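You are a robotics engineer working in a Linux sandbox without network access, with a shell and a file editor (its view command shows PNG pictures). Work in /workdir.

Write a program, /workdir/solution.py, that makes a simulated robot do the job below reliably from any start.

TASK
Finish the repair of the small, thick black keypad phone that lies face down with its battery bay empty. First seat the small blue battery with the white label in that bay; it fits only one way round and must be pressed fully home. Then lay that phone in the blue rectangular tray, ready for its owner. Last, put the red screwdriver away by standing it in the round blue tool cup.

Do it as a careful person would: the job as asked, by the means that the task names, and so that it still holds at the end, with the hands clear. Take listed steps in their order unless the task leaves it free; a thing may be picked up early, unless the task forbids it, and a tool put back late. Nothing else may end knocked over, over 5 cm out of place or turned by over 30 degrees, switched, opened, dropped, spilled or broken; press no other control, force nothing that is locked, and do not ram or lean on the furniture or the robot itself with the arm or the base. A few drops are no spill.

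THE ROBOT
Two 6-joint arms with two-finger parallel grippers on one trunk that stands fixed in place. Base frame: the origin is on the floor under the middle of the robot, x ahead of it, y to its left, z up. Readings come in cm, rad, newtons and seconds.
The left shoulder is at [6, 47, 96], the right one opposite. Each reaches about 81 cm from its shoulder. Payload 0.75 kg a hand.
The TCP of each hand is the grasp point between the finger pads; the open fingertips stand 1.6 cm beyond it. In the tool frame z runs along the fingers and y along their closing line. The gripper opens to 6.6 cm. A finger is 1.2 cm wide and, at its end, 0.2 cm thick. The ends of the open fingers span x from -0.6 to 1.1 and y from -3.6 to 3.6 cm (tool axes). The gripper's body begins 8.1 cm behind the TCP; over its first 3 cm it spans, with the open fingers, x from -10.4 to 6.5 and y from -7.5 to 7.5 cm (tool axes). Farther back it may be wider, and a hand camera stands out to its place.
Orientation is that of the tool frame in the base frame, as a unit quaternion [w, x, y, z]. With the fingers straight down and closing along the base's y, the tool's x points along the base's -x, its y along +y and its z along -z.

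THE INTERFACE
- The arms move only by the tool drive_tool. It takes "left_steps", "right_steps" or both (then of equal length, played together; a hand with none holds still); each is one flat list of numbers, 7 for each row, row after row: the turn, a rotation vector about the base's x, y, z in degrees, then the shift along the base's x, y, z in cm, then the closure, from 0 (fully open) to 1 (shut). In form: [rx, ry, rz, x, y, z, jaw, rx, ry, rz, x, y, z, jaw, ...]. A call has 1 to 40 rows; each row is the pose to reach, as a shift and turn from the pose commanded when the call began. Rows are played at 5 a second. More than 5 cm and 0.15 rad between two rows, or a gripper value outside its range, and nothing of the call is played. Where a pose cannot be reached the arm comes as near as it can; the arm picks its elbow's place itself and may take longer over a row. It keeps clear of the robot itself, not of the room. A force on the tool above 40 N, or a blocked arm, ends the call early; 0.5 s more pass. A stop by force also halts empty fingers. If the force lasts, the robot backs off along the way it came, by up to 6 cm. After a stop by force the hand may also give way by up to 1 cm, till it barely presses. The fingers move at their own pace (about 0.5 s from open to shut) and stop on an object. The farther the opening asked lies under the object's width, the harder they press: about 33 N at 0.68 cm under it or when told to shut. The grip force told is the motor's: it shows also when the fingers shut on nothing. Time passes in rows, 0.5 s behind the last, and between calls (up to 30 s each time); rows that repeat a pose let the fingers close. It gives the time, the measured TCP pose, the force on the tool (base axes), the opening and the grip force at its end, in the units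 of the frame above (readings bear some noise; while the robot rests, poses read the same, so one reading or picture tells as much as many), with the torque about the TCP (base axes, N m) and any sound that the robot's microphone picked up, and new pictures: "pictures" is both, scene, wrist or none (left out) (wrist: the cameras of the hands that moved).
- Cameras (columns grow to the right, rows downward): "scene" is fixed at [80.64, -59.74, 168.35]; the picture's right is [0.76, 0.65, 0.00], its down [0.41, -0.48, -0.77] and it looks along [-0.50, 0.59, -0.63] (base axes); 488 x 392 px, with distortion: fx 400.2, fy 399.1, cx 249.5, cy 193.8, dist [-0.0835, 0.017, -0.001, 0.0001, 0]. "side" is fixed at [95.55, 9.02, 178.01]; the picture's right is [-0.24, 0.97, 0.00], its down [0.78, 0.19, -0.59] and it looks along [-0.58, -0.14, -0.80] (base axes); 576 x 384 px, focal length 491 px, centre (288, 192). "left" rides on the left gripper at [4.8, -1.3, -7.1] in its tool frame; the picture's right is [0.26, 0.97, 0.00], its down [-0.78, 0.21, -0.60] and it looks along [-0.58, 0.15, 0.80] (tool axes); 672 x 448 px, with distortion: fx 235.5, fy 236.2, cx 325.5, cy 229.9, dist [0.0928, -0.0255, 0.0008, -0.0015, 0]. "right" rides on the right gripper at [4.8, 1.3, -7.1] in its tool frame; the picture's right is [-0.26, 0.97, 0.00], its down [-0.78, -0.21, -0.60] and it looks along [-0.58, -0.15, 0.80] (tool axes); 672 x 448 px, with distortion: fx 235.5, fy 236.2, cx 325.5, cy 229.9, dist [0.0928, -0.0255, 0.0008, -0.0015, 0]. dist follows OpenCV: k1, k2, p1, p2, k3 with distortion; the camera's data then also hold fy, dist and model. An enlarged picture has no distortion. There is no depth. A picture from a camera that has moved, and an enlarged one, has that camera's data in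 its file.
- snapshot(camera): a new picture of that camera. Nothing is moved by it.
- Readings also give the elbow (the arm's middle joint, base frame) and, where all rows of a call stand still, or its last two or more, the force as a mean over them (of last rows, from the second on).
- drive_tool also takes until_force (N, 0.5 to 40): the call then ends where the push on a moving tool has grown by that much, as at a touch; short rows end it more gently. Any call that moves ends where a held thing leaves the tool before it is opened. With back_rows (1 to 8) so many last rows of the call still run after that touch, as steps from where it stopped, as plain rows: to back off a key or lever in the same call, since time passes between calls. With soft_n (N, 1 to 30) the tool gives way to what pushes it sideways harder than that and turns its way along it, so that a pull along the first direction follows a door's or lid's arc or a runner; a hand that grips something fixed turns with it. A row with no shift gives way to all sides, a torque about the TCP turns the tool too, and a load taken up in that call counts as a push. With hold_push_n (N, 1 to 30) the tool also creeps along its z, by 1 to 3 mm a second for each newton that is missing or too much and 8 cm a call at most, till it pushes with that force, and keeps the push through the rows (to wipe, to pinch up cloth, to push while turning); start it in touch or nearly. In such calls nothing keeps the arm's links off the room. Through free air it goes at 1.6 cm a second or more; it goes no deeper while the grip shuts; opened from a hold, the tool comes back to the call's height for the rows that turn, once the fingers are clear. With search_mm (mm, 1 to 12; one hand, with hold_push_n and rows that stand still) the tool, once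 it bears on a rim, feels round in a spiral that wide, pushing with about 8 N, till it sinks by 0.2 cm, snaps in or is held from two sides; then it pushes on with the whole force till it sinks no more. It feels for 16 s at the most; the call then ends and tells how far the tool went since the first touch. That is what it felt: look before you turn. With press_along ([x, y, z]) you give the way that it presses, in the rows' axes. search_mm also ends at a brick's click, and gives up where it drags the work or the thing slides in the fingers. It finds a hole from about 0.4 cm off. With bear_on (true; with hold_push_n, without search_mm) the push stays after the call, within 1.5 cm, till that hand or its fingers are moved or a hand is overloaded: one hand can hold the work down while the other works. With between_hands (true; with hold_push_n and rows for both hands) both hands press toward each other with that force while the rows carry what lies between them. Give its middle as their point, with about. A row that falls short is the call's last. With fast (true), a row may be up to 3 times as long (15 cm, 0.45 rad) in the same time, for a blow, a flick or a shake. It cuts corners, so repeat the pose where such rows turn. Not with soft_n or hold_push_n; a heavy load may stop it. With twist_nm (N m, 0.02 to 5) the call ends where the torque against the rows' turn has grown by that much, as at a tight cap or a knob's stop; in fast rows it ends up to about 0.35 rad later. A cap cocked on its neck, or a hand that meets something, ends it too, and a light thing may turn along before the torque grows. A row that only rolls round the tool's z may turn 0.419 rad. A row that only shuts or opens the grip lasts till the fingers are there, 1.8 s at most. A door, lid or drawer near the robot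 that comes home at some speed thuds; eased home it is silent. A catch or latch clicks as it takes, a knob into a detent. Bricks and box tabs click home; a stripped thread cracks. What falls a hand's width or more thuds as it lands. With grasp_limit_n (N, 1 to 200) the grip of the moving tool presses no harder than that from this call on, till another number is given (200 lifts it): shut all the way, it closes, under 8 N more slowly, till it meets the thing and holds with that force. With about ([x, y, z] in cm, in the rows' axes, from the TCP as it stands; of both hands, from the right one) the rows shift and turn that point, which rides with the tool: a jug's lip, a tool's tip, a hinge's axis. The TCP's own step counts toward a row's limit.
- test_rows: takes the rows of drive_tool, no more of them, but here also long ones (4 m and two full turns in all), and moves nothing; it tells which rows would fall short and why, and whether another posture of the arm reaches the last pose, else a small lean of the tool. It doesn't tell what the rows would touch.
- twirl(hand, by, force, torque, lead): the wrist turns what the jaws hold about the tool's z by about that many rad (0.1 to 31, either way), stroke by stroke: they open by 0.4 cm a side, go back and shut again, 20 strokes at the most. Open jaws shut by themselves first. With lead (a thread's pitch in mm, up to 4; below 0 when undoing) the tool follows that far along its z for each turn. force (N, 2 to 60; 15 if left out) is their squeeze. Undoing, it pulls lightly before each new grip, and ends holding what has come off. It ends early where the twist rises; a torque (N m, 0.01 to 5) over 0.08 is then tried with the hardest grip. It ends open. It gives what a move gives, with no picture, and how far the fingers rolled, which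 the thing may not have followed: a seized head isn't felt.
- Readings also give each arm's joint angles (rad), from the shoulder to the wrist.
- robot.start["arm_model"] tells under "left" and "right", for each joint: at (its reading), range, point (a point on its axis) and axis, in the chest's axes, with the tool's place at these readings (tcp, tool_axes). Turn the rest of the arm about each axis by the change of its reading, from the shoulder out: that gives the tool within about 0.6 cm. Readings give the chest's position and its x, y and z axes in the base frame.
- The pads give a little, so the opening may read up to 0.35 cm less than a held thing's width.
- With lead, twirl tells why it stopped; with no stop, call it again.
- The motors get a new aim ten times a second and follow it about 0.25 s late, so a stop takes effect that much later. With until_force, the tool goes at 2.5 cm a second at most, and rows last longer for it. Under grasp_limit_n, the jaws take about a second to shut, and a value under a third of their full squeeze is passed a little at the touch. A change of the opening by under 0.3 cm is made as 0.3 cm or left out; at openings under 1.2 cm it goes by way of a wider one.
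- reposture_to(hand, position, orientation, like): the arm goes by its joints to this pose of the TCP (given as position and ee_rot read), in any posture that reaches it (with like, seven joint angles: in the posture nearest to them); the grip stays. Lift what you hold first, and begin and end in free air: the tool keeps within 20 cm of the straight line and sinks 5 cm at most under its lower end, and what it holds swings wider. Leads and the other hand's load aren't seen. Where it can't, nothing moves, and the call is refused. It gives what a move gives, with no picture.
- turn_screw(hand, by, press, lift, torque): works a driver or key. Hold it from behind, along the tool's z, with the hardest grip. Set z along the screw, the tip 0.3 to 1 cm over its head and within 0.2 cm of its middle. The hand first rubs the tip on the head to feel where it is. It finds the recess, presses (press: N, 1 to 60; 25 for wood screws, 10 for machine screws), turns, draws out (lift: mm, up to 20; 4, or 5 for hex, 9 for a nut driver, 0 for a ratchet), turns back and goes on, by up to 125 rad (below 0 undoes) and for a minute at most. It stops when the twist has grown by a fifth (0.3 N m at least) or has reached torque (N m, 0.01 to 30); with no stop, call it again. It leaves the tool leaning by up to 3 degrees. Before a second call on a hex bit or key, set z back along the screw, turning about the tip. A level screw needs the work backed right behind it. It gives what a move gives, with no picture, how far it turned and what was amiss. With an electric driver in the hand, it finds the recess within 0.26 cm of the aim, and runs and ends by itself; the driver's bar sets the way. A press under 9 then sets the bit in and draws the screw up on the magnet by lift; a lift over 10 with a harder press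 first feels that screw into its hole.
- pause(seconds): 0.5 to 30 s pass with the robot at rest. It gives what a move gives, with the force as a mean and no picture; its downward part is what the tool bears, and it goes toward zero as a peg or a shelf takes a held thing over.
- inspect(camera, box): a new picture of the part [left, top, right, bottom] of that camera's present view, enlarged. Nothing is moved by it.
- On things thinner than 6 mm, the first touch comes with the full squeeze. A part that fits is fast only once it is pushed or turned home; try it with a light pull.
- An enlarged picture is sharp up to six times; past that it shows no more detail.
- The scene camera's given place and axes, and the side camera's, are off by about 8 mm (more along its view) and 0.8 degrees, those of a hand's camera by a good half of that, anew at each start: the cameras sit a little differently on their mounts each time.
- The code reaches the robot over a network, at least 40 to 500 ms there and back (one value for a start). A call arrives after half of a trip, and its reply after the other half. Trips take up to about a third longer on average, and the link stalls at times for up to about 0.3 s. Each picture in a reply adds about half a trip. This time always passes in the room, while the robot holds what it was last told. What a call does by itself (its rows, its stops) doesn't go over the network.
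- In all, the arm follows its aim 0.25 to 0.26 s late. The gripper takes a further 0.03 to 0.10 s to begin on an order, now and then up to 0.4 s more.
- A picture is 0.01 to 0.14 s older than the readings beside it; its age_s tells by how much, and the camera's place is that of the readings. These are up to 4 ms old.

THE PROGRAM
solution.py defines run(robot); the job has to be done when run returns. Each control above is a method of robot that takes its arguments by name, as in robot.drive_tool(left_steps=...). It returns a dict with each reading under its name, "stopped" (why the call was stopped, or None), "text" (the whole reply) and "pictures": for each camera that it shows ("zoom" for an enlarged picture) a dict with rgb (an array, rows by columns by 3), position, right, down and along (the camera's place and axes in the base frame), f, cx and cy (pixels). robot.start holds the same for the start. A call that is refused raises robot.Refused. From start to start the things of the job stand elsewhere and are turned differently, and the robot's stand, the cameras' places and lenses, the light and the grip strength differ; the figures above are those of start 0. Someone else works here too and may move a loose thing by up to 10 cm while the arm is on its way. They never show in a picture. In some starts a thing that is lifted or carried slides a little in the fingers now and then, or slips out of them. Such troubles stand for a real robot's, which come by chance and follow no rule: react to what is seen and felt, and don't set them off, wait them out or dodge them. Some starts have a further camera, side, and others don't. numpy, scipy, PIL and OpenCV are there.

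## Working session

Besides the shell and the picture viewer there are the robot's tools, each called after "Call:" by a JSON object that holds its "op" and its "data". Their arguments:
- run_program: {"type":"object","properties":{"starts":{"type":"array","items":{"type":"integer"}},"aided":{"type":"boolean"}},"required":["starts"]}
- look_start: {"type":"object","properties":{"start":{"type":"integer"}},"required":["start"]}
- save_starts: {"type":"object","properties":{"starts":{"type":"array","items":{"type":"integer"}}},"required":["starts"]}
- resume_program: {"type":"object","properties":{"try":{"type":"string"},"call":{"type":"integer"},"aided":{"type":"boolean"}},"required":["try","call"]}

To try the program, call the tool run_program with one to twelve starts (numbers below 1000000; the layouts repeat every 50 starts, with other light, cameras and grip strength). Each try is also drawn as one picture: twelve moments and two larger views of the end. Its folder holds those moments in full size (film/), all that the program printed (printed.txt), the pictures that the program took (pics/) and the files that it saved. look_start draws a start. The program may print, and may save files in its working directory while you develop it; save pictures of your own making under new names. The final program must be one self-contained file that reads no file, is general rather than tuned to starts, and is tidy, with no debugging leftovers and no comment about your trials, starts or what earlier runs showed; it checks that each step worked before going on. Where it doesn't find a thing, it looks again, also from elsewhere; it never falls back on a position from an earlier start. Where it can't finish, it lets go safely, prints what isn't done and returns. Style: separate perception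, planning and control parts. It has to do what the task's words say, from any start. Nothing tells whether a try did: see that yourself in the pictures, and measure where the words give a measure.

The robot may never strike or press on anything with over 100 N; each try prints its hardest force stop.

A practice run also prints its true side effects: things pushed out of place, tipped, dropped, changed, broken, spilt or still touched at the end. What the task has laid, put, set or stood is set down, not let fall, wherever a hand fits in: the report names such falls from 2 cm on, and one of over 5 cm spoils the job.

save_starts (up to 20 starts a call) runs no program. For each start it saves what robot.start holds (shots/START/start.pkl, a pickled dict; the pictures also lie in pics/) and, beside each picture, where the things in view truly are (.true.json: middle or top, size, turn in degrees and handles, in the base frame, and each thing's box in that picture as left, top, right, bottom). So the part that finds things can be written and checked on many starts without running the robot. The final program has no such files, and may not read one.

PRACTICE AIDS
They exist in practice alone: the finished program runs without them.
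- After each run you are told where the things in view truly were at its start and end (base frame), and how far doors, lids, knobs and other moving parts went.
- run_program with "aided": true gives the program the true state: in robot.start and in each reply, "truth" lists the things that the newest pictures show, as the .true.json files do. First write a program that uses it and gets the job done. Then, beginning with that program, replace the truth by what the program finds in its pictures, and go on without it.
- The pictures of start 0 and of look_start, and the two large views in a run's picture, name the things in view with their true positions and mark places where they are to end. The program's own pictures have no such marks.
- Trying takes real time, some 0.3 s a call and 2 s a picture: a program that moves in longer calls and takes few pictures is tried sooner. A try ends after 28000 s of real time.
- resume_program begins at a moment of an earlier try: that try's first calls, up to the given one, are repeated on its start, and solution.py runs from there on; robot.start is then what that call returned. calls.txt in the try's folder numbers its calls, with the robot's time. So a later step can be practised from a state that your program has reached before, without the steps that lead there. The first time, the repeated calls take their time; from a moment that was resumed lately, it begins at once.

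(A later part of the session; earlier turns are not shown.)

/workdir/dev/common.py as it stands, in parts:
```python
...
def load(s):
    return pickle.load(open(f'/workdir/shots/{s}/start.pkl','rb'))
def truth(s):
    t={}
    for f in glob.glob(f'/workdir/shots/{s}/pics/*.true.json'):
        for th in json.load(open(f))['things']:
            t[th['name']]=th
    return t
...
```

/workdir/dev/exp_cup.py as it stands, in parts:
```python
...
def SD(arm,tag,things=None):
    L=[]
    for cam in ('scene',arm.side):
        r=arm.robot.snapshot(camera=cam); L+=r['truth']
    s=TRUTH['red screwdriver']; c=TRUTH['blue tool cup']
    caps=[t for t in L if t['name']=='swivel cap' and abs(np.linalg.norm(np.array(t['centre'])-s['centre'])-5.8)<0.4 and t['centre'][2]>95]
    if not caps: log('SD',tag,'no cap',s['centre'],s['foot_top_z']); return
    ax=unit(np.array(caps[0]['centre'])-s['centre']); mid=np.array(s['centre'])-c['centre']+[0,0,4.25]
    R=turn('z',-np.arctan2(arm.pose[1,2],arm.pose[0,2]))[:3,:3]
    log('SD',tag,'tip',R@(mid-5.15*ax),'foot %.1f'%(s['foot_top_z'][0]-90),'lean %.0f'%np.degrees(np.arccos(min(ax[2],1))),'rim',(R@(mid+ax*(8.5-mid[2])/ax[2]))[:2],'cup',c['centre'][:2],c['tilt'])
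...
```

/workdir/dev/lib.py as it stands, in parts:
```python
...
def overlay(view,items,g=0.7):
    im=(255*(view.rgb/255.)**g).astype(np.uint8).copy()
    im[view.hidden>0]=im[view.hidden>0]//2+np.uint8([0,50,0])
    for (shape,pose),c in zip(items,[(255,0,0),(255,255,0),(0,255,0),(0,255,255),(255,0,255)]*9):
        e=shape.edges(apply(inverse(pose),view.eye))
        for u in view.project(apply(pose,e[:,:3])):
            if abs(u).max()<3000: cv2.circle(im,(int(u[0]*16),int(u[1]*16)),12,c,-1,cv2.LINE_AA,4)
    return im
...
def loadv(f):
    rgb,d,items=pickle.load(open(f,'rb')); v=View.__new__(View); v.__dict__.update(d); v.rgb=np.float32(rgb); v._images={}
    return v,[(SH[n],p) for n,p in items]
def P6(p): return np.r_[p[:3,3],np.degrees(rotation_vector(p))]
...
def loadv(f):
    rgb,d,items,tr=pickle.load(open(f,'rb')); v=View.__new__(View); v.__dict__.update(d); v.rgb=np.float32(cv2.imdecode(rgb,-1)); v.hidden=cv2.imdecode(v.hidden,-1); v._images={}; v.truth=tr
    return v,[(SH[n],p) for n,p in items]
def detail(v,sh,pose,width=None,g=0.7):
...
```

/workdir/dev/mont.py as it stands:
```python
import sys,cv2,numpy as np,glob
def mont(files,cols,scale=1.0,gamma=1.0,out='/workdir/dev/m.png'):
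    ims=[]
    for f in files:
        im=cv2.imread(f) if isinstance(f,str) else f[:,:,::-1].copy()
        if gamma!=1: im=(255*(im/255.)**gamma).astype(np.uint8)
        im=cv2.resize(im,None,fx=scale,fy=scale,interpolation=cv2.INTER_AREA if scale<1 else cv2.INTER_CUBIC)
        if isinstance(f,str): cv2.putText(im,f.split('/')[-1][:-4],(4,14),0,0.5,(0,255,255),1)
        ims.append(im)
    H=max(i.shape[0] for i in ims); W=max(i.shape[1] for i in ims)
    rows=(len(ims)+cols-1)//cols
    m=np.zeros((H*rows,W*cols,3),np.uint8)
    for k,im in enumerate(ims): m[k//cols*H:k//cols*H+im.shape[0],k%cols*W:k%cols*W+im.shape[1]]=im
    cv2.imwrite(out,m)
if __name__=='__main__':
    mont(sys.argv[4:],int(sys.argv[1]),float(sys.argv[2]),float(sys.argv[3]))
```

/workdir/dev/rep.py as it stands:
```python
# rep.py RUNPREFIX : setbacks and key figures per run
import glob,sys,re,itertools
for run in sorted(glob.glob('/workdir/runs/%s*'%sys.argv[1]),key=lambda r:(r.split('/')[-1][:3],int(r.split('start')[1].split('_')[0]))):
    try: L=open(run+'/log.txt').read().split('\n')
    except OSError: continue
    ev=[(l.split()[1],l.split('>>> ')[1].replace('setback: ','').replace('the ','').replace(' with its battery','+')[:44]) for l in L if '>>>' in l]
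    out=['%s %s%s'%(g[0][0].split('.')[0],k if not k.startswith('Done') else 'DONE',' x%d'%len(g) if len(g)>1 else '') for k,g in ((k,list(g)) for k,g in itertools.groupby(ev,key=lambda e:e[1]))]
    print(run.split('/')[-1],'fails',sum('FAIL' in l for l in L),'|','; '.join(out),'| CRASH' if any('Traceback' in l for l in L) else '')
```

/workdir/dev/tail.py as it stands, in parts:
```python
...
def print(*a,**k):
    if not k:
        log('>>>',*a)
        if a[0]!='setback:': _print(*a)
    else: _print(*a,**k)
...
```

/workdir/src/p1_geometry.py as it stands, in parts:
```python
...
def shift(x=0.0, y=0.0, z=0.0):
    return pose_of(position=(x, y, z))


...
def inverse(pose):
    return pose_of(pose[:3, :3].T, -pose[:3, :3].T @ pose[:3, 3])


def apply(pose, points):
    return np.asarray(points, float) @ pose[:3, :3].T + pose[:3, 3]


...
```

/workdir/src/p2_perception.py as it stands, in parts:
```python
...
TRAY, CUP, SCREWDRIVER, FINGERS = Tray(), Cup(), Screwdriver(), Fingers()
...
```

```bash
cd /workdir/dev && cat > t_hover.py <<'E'
from lib import *
for run in sorted(sum([glob.glob('/workdir/runs/%s*'%p) for p in sys.argv[1:]],[])):
    for f in sorted(glob.glob(run+'/hover*.pk')):
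        r=pickle.load(open(f,'rb')); T=r['truth']; c=np.array(T['blue tool cup']['centre'][:2]); s=np.array(T['red screwdriver']['centre'])
        mid=apply(r['held'],(0,-0.6,0)); es=mid-s; ec=r['cup'][:2,3]-c; ef=r['first'][:2,3]-c
        print(run[-9:],r['side'][0],'held err',es,'| cup err hand',ec,'fixed',ef,'| miss hand %.1f fixed %.1f'%(np.linalg.norm(ec-es[:2]),np.linalg.norm(ef-es[:2])),'| sights',*[np.round(p[:2,3]-c,1) for t,p in r['sights'][-2:]],'d %.0f'%np.linalg.norm((r['sights'][-1][0]-r['tool'])[:3,3]))
E
python t_hover.py 038; python rep.py 038 | cut -c1-250; grep -v "FAIL\|viewpoint\|PLAN" ../runs/038_start306/log.txt | sed -n '28,75p' | cut -c1-170
```

```text
start1009 l held err [ 0.51  0.95 -0.12] | cup err hand [1.11 0.05] fixed [-0.29 -0.48] | miss hand 1.1 fixed 1.6 | sights [-0.  -1.2] [1.1 0. ] d 13
_start227 l held err [-0.26  0.09  0.64] | cup err hand [-0.25 -0.33] fixed [-0.72 -0.37] | miss hand 0.4 fixed 0.6 | sights [-0.2 -0.6] [-0.3 -0.3] d 17
_start249 r held err [-0.77  1.02 -0.11] | cup err hand [-2.31  1.78] fixed [ 0.03 -0.43] | miss hand 1.7 fixed 1.7 | sights [-2.5  1.3] [-2.3  1.8] d 23
_start300 l held err [0.36 0.41 0.38] | cup err hand [ 0.58 -0.12] fixed [-0.14 -0.63] | miss hand 0.6 fixed 1.2 | sights [ 0.5 -0.2] [ 0.6 -0.1] d 17
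_start301 r held err [-1.08  1.14  0.61] | cup err hand [-0.56  1.92] fixed [-0.19  0.27] | miss hand 0.9 fixed 1.3 | sights [-0.5  1.8] [-0.6  1.9] d 17
_start302 l held err [-0.3  -0.38  0.6 ] | cup err hand [-0.42 -0.17] fixed [-0.62 -0.44] | miss hand 0.2 fixed 0.3 | sights [-0.2 -0.2] [-0.4 -0.2] d 12
_start303 l held err [-0.06 -0.06  0.48] | cup err hand [-0.22 -0.24] fixed [-0.38 -0.01] | miss hand 0.2 fixed 0.3 | sights [-0.2 -0.3] [-0.2 -0.2] d 13
_start304 l held err [0.46 1.17 0.56] | cup err hand [0.35 1.57] fixed [-0.41  0.44] | miss hand 0.4 fixed 1.1 | sights [0.4 1.8] [0.3 1.6] d 13
_start305 l held err [0.5  0.5  0.49] | cup err hand [0.87 0.53] fixed [-0.51 -0.59] | miss hand 0.4 fixed 1.5 | sights [0.8 0.6] [0.9 0.5] d 15
_start306 l held err [ 0.18 -0.4  -0.03] | cup err hand [-0.06  1.74] fixed [0.07 0.78] | miss hand 2.2 fixed 1.2 | sights [-0.2  1.5] [-0.1  1.7] d 19
_start307 l held err [0.58 1.12 0.25] | cup err hand [0.49 1.84] fixed [-0.22 -0.09] | miss hand 0.7 fixed 1.4 | sights [0.3 1.8] [0.5 1.8] d 15
_start308 l held err [0.69 1.   0.75] | cup err hand [1.   1.28] fixed [0.42 1.51] | miss hand 0.4 fixed 0.6 | sights [1.  1.1] [1.  1.3] d 15
038_start227 fails 1 | 98 DONE 
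038_start249 fails 23 | 114 cup cannot be seen from near x3; 384 DONE 
038_start300 fails 0 | 139 DONE 
038_start301 fails 6 | 25 phone has moved; 172 DONE 
038_start302 fails 0 | 77 screwdriver slipped out of fingers; 211 DONE 
038_start303 fails 2 | 120 DONE 
038_start304 fails 1 | 176 DONE 
038_start305 fails 1 | 72 screwdriver slipped out of fingers; 154 DONE 
038_start306 fails 85 | 130 screwdriver is not in cup; 187 no hand gets there x2; 305 cannot find cup x3; 533 FAILED 
038_start307 fails 1 | 113 DONE 
038_start308 fails 1 | 29 phone has moved; 136 DONE 
038_start1009 fails 1 | 195 DONE 
 33   52.7     slide [-0.1   0.06  0.22] 0.1
 34   54.4     slide [0.04 0.03 0.24] 0.3
 35   55.9     slide [0.05 0.02 0.21] 0.3
 35   55.9   settle [0.05 0.02 0.21] 0.3 h 1.75
 36   57.8     slide [-0.02  0.07  0.14] 0.1
 37   59.4     slide [0.06 0.02 0.04] 0.2
 37   59.4   settle [0.06 0.02 0.04] 0.2 h 0.09
 38   60.7   GRIP 0.7
 39   62.5     slide [ 0.09 -0.1  -0.27] 0.3
 40   62.5 v017_held sup 0.70 seen 0.88 delta [-0.02 -0.03  0.27  2.86 -0.01  0.5 ]
 42   74.8   travel left [ 54.95   4.01 103.17] err [ 0.04 -0.18 -0.4 ] 1.8 q [-0.9   0.75  1.12  1.36  0.63 -1.5 ]
 43   74.8 v018_Cup doubt 3.795846545530411 sup 0.93 seen 1.00 delta [ 0.19  1.25  1.1   2.64 -2.52  5.73] TRUE err (0.4 2.0 89.9) foot 90.0
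 43   74.8   lean left [-6.38  2.72  7.81] dz -0.08
 44   74.8 v019_held sup 0.65 seen 0.88 delta [ 0.08  0.03 -0.19  1.56 -0.02  0.41]
 45   80.2   travel left [ 51.84   4.91 103.2 ] err [ 0.01 -0.13 -0.6 ] 0.6 q [-0.95  0.68  1.27  1.54  0.71 -1.66]
 46   80.2 v020_Cup doubt 4.137815864779371 sup 0.94 seen 1.00 delta [ 0.22  0.23  0.31 -0.19 -0.61 -9.14] TRUE err (0.1 1.7 75.1) foot 90.0
 46   80.2   lean left [-6.05  3.27  7.85] dz -0.29
 47   80.2 v021_held sup 0.59 seen 0.88 delta [-0.08  0.11 -0.11 -2.28  0.02  0.81]
 48   89.5   travel left [ 66.87  14.08 110.56] err [ 0.07  0.05 -0.18] 0.6 q [-0.6   0.75  0.96  1.47  0.39 -1.39]
 50   89.5 v022_Cup doubt 2.0 sup 0.94 seen 1.00 delta [-0.02  0.14 -0.09 -0.02 -0.05  3.  ] TRUE err (0.0 1.2 88.0) foot 90.0
 50   89.5   watch []
 51   89.5 v023_held sup 0.70 seen 0.87 delta [ 0.02  0.04  0.23  8.38 -0.02  0.14]
 52   94.9   travel left [ 66.45  14.18 110.44] err [ 0.08 -0.1   0.22] 0.5 q [-0.67  0.82  0.94  1.84  0.67 -1.76]
 54   94.9 v024_Cup doubt 2.0 sup 1.00 seen 1.00 delta [-0.01  0.03 -0.02  0.21  0.03 -7.72] TRUE err (0.0 1.1 78.5) foot 90.0
 54   94.9   watch []
 55   94.9 v025_held sup 0.75 seen 0.79 delta [-0.05  0.86  0.35  8.07 -0.08  0.93]
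 56   99.4   travel left [ 66.18  14.12 111.09] err [ 0.01 -0.06  0.27] 0.4 q [-0.67  0.83  1.    2.11  0.74 -2.  ]
 58   99.4 v026_Cup doubt 2.0 sup 1.00 seen 1.00 delta [-0.02  0.01  0.    0.24  0.05  1.65] TRUE err (0.0 1.0 92.6) foot 90.0
 58   99.4   watch []
 59   99.4 v027_held sup 0.75 seen 0.81 delta [ 0.04 -0.02 -0.15 -0.9   0.   -0.09]
 59   99.4   settle [ 0.08 -0.02  0.24] 1.2 h 11.00
 61   99.4 v028_Cup doubt 2.0 sup 1.00 seen 1.00 delta [-0.01  0.03 -0.01  0.24 -0.09 -3.17] TRUE err (0.0 1.0 83.7) foot 90.0
 64   99.4 v030_Cup doubt 2.0 sup 0.81 seen 0.90 delta [ 0.03 -0.02  0.01 -0.05 -0.15  0.05] TRUE err (-1.0 1.9 87.5) foot 90.0
 66  106.8     slide [-0.19  0.4   2.13] 1.9
 67  109.1     slide [ 0.01  0.03 -1.6 ] 1.6
 68  110.9     slide [-0.03 -0.24 -1.03] 0.8
 68  110.9   settle [-0.03 -0.24 -1.03] 0.8 h 0.49
 69  112.2 LET GO
 70  113.9     slide [ 0.09 -0.08 -0.14] 0.4
 71  120.6     slide [ 0.05 -0.01  0.65] 0.8
 73  130.4   travel left [ 25.    40.89 113.  ] err [0.16 0.02 1.3 ] 1.1 q [-0.44 -0.29  1.55  0.14  1.87 -0.27]
 75  130.4 >>> setback: the screwdriver is not in the cup
119  187.8   travel left [ 32.   28.2 110. ] err [-0.14 -0.04 -0.33] 0.6 q [-0.78 -0.02  1.51  0.23  1.53 -0.62]
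122  187.8 v051_Screwd doubt 2.0 sup 0.75 seen 1.00 delta [ 0.74  3.25 -1.98 -6.7   3.57 -1.16] TRUE err (-1.3 2.9 -177.4) foot 89.9
122  187.8   lean left [-8.87 -3.6   7.4 ] dz -3.08
122  187.8 >>> setback: no hand gets there
122  187.8 detour None inf
122  187.8 >>> setback: no hand gets there
```

```bash
cd /workdir/dev && cat > t_hview.py <<'E'
from lib import *
ims=[]
for run in sorted(sum([glob.glob('/workdir/runs/%s*'%p) for p in sys.argv[1:]],[])):
    for f in sorted(glob.glob(run+'/hover*.pk')):
        r=pickle.load(open(f,'rb'))
        for name,n,cup,off,seen in r['views']:
            v,it=loadv(run+'/'+n+'.pkl')
            held=r['held'] if cup is None else shift(*(cup-r['cup'])[:3,3])@r['held']
            im=overlay(v,[(SCREWDRIVER,held)]+([(CUP,cup)] if cup is not None else []),0.9); s=448/im.shape[0]; im=cv2.resize(im,None,fx=s,fy=s)
            cv2.putText(im,run[-4:]+name[:2],(5,35),0,1.2,(255,255,0),2); ims.append(im[:,max(0,im.shape[1]//2-200):im.shape[1]//2+200])
print(len(ims)); mont(ims,8,0.62)
E
python t_hview.py 038; cat mont.py
```

```text
24
import sys,cv2,numpy as np,glob
def mont(files,cols,scale=1.0,gamma=1.0,out='/workdir/dev/m.png'):
    ims=[]
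    for f in files:
        im=cv2.imread(f) if isinstance(f,str) else f[:,:,::-1].copy()
        if gamma!=1: im=(255*(im/255.)**gamma).astype(np.uint8)
        im=cv2.resize(im,None,fx=scale,fy=scale,interpolation=cv2.INTER_AREA if scale<1 else cv2.INTER_CUBIC)
        if isinstance(f,str): cv2.putText(im,f.split('/')[-1][:-4],(4,14),0,0.5,(0,255,255),1)
        ims.append(im)
    H=max(i.shape[0] for i in ims); W=max(i.shape[1] for i in ims)
    rows=(len(ims)+cols-1)//cols
    m=np.zeros((H*rows,W*cols,3),np.uint8)
    for k,im in enumerate(ims): m[k//cols*H:k//cols*H+im.shape[0],k%cols*W:k%cols*W+im.shape[1]]=im
    cv2.imwrite(out,m)
if __name__=='__main__':
    mont(sys.argv[4:],int(sys.argv[1]),float(sys.argv[2]),float(sys.argv[3]))
```

View /workdir/dev/m.png

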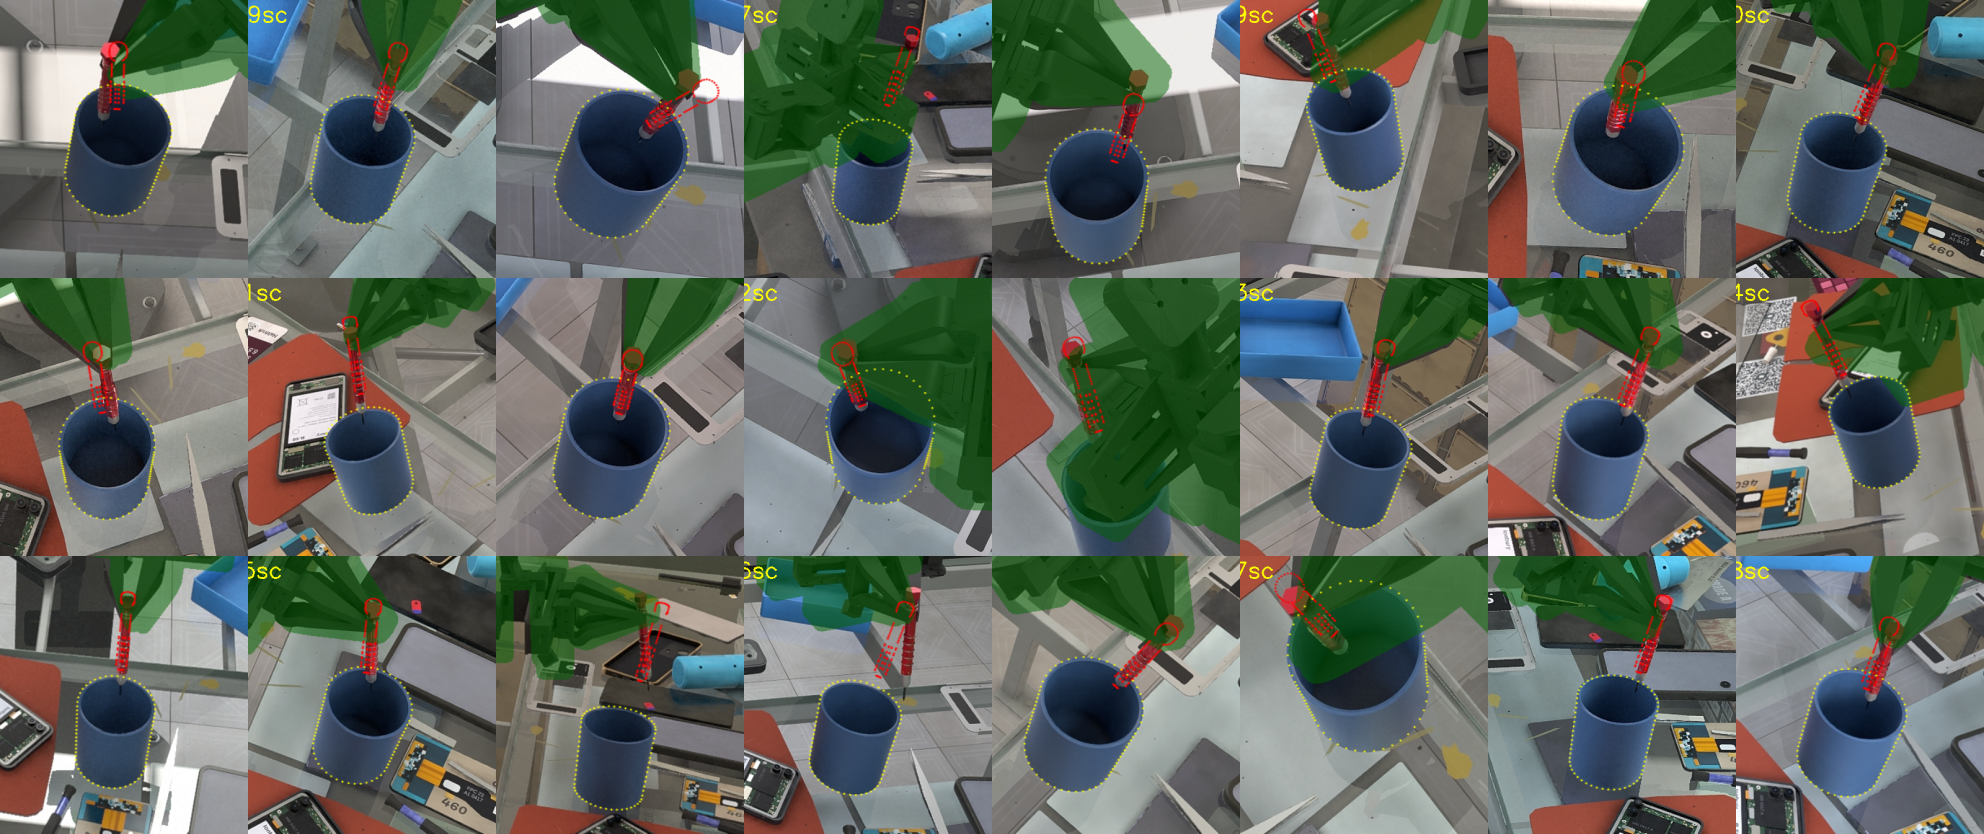

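```bash
cd /workdir/dev && python - <<'E'
from lib import *
ims=[]
for n in (17,19,21,23,25,27):
    f=glob.glob('/workdir/runs/038_start306/v%03d*'%n)[0]; v,it=loadv(f); im=detail(v,SCREWDRIVER,it[0][1]); im=im[:,150:520].copy(); cv2.putText(im,str(n),(5,30),0,1,(255,255,0),2); ims.append(im)
    print(n,P6(inverse(v.pose)@it[0][1]), v.truth['red screwdriver']['centre'], v.truth.get('swivel cap',{}).get('centre'),apply(it[0][1],(0,-0.6,0)))
mont(ims,6,0.85)
E
```

```text
17 [   1.53   -4.54    7.59 -145.58  -18.39   -6.48] [37.4, 7.7, 92.2] [74.4, 9.4, 90.6] [38.39  8.22 92.47]
19 [   1.53   -4.58    7.64 -143.71  -18.15   -6.08] [54.1, 3.7, 98.0] [74.4, 9.4, 90.6] [55.05  3.71 98.62]
21 [   1.46   -4.64    7.75 -146.43  -16.8    -6.18] [51.1, 5.0, 97.6] [74.4, 9.4, 90.6] [52.12  4.81 98.24]
23 [   1.52   -4.56    7.53 -138.16  -16.59   -4.51] [66.9, 14.1, 106.2] [74.4, 9.4, 90.6] [ 67.61  14.13 106.29]
25 [   1.65   -4.93    6.79 -130.28  -15.29   -2.92] [67.3, 14.5, 106.0] [74.4, 9.4, 90.6] [ 67.43  14.25 105.89]
27 [   1.67   -5.      6.9  -131.1   -15.3    -3.07] [67.7, 14.8, 106.8] [74.4, 9.4, 90.6] [ 67.88  14.4  106.77]
```

View /workdir/dev/m.png

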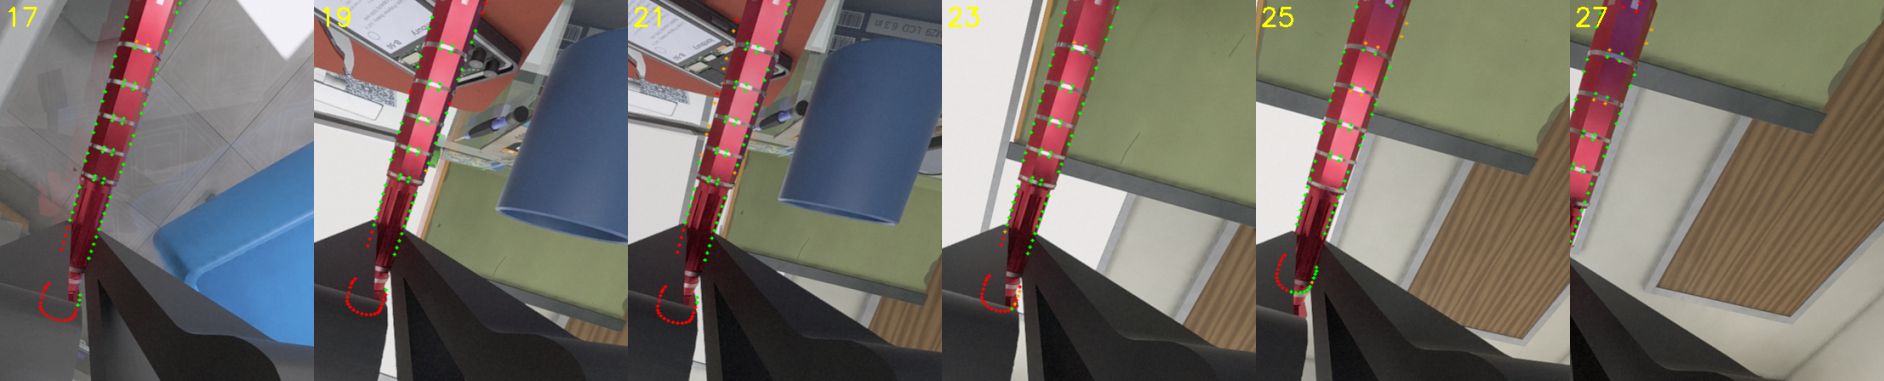

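```bash
cd /workdir && wc -l src/*.py && ls dev dev/bak && cat dev/build.sh && cat src/p1_geometry.py
```

```text
   95 src/p1_geometry.py
  654 src/p2_perception.py
  497 src/p3_planning.py
  373 src/p4_control.py
  465 src/p5_job.py
 2084 total
dev:
a.txt
a0.txt
b.txt
b0.txt
bak
base0.py
bat_cal.pkl
build.sh
cal_bat.py
cal_cup.py
cal_fing.py
cal_ph.py
cal_phone.py
cal_phone2.py
calib.py
coarse.pkl
common.py
cuponly.py
e.py
e1.py
e2.py
edge.py
edit.py
exp1.py
exp_cup.py
kin.py
layouts.py
lg.sh
lib.py
m.png
m1.png
m2.png
m3.png
mont.py
motion0.py
n.txt
noside.py
o.txt
phone_cal.pkl
phone_cal2.pkl
plot.py
pm.py
rep.py
sv.py
t1.py
t2.py
t3.py
t4.py
t5.py
t6.py
t_cam.py
t_coarse.py
t_col.py
t_cup.py
t_dip.py
t_edge.py
t_end.py
t_h3.py
t_held.py
t_held2.py
t_hover.py
t_hview.py
t_lean.py
t_mask.py
t_one.py
t_plan.py
t_ray.py
t_sag.py
t_sd.py
t_sd2.py
t_stall.py
t_tr.py
t_views.py
t_vp.py
tail.py
tail0.py
vis.py

dev/bak:
final_a.py
src_016
src_017
src_018
src_019
src_020
src_021
src_027
src_030
src_032
src_034
src_035
#!/bin/sh
# usage: build.sh [extra dev files]
cd /workdir; cat src/p*.py "$@" > solution.py; python -m py_compile solution.py
"""Seat the battery in the keypad phone, lay the phone in the tray, stand the screwdriver in the cup.

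Lengths are in cm, angles in rad, poses are 4 x 4 matrices. The parts of the program:
geometry, perception (shapes fitted to pictures), planning (kinematics, clearance,
grasps), control (the arms) and the job itself.
"""
import itertools
from dataclasses import dataclass

import cv2
import numpy as np
from scipy import fft, ndimage
from scipy.spatial import ConvexHull
from scipy.spatial.transform import Rotation

COUNTER_Z = 90.0
COUNTER_FRONT = 29.0


# ---------------------------------------------------------------- geometry

def pose_of(rotation=np.eye(3), position=(0, 0, 0)):
    pose = np.eye(4)
    pose[:3, :3] = rotation
    pose[:3, 3] = position
    return pose


def shift(x=0.0, y=0.0, z=0.0):
    return pose_of(position=(x, y, z))


def turn(axis, angle):
    """The pose that turns by an angle about the axis 'x', 'y' or 'z'."""
    i, j = {"x": (1, 2), "y": (2, 0), "z": (0, 1)}[axis]
    pose = np.eye(4)
    pose[i, i] = pose[j, j] = np.cos(angle)
    pose[j, i] = np.sin(angle)
    pose[i, j] = -np.sin(angle)
    return pose


def flat_pose(x, y, yaw=0.0):
    """The pose of a thing that lies flat on the counter."""
    return shift(x, y, COUNTER_Z) @ turn("z", yaw)


def inverse(pose):
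    return pose_of(pose[:3, :3].T, -pose[:3, :3].T @ pose[:3, 3])


def apply(pose, points):
    return np.asarray(points, float) @ pose[:3, :3].T + pose[:3, 3]


def rotation_vector(pose):
    return Rotation.from_matrix(pose[:3, :3]).as_rotvec()


def rotation_by(vector):
    return Rotation.from_rotvec(vector).as_matrix()


def yaw_of(pose):
    return np.arctan2(pose[1, 0], pose[0, 0])


def tilt_of(pose):
    return np.arccos(np.clip(pose[2, 2], -1, 1))


def gap(a, b):
    """The distance and the angle between two poses."""
    return np.linalg.norm(a[:3, 3] - b[:3, 3]), np.linalg.norm(rotation_vector(inverse(a) @ b))


def apart(a, b):
    """The distance between two poses as seen from above."""
    return np.linalg.norm((a - b)[:2, 3])


def turned(a, b):
    """The angle between two poses as seen from above."""
    return (yaw_of(a) - yaw_of(b) + np.pi) % (2 * np.pi) - np.pi


def blend(a, b, share):
    rotation = a[:3, :3] @ rotation_by(share * rotation_vector(inverse(a) @ b))
    return pose_of(rotation, (1 - share) * a[:3, 3] + share * b[:3, 3])


def unit(vectors):
    return vectors / (np.linalg.norm(vectors, axis=-1, keepdims=True) + 1e-12)
```

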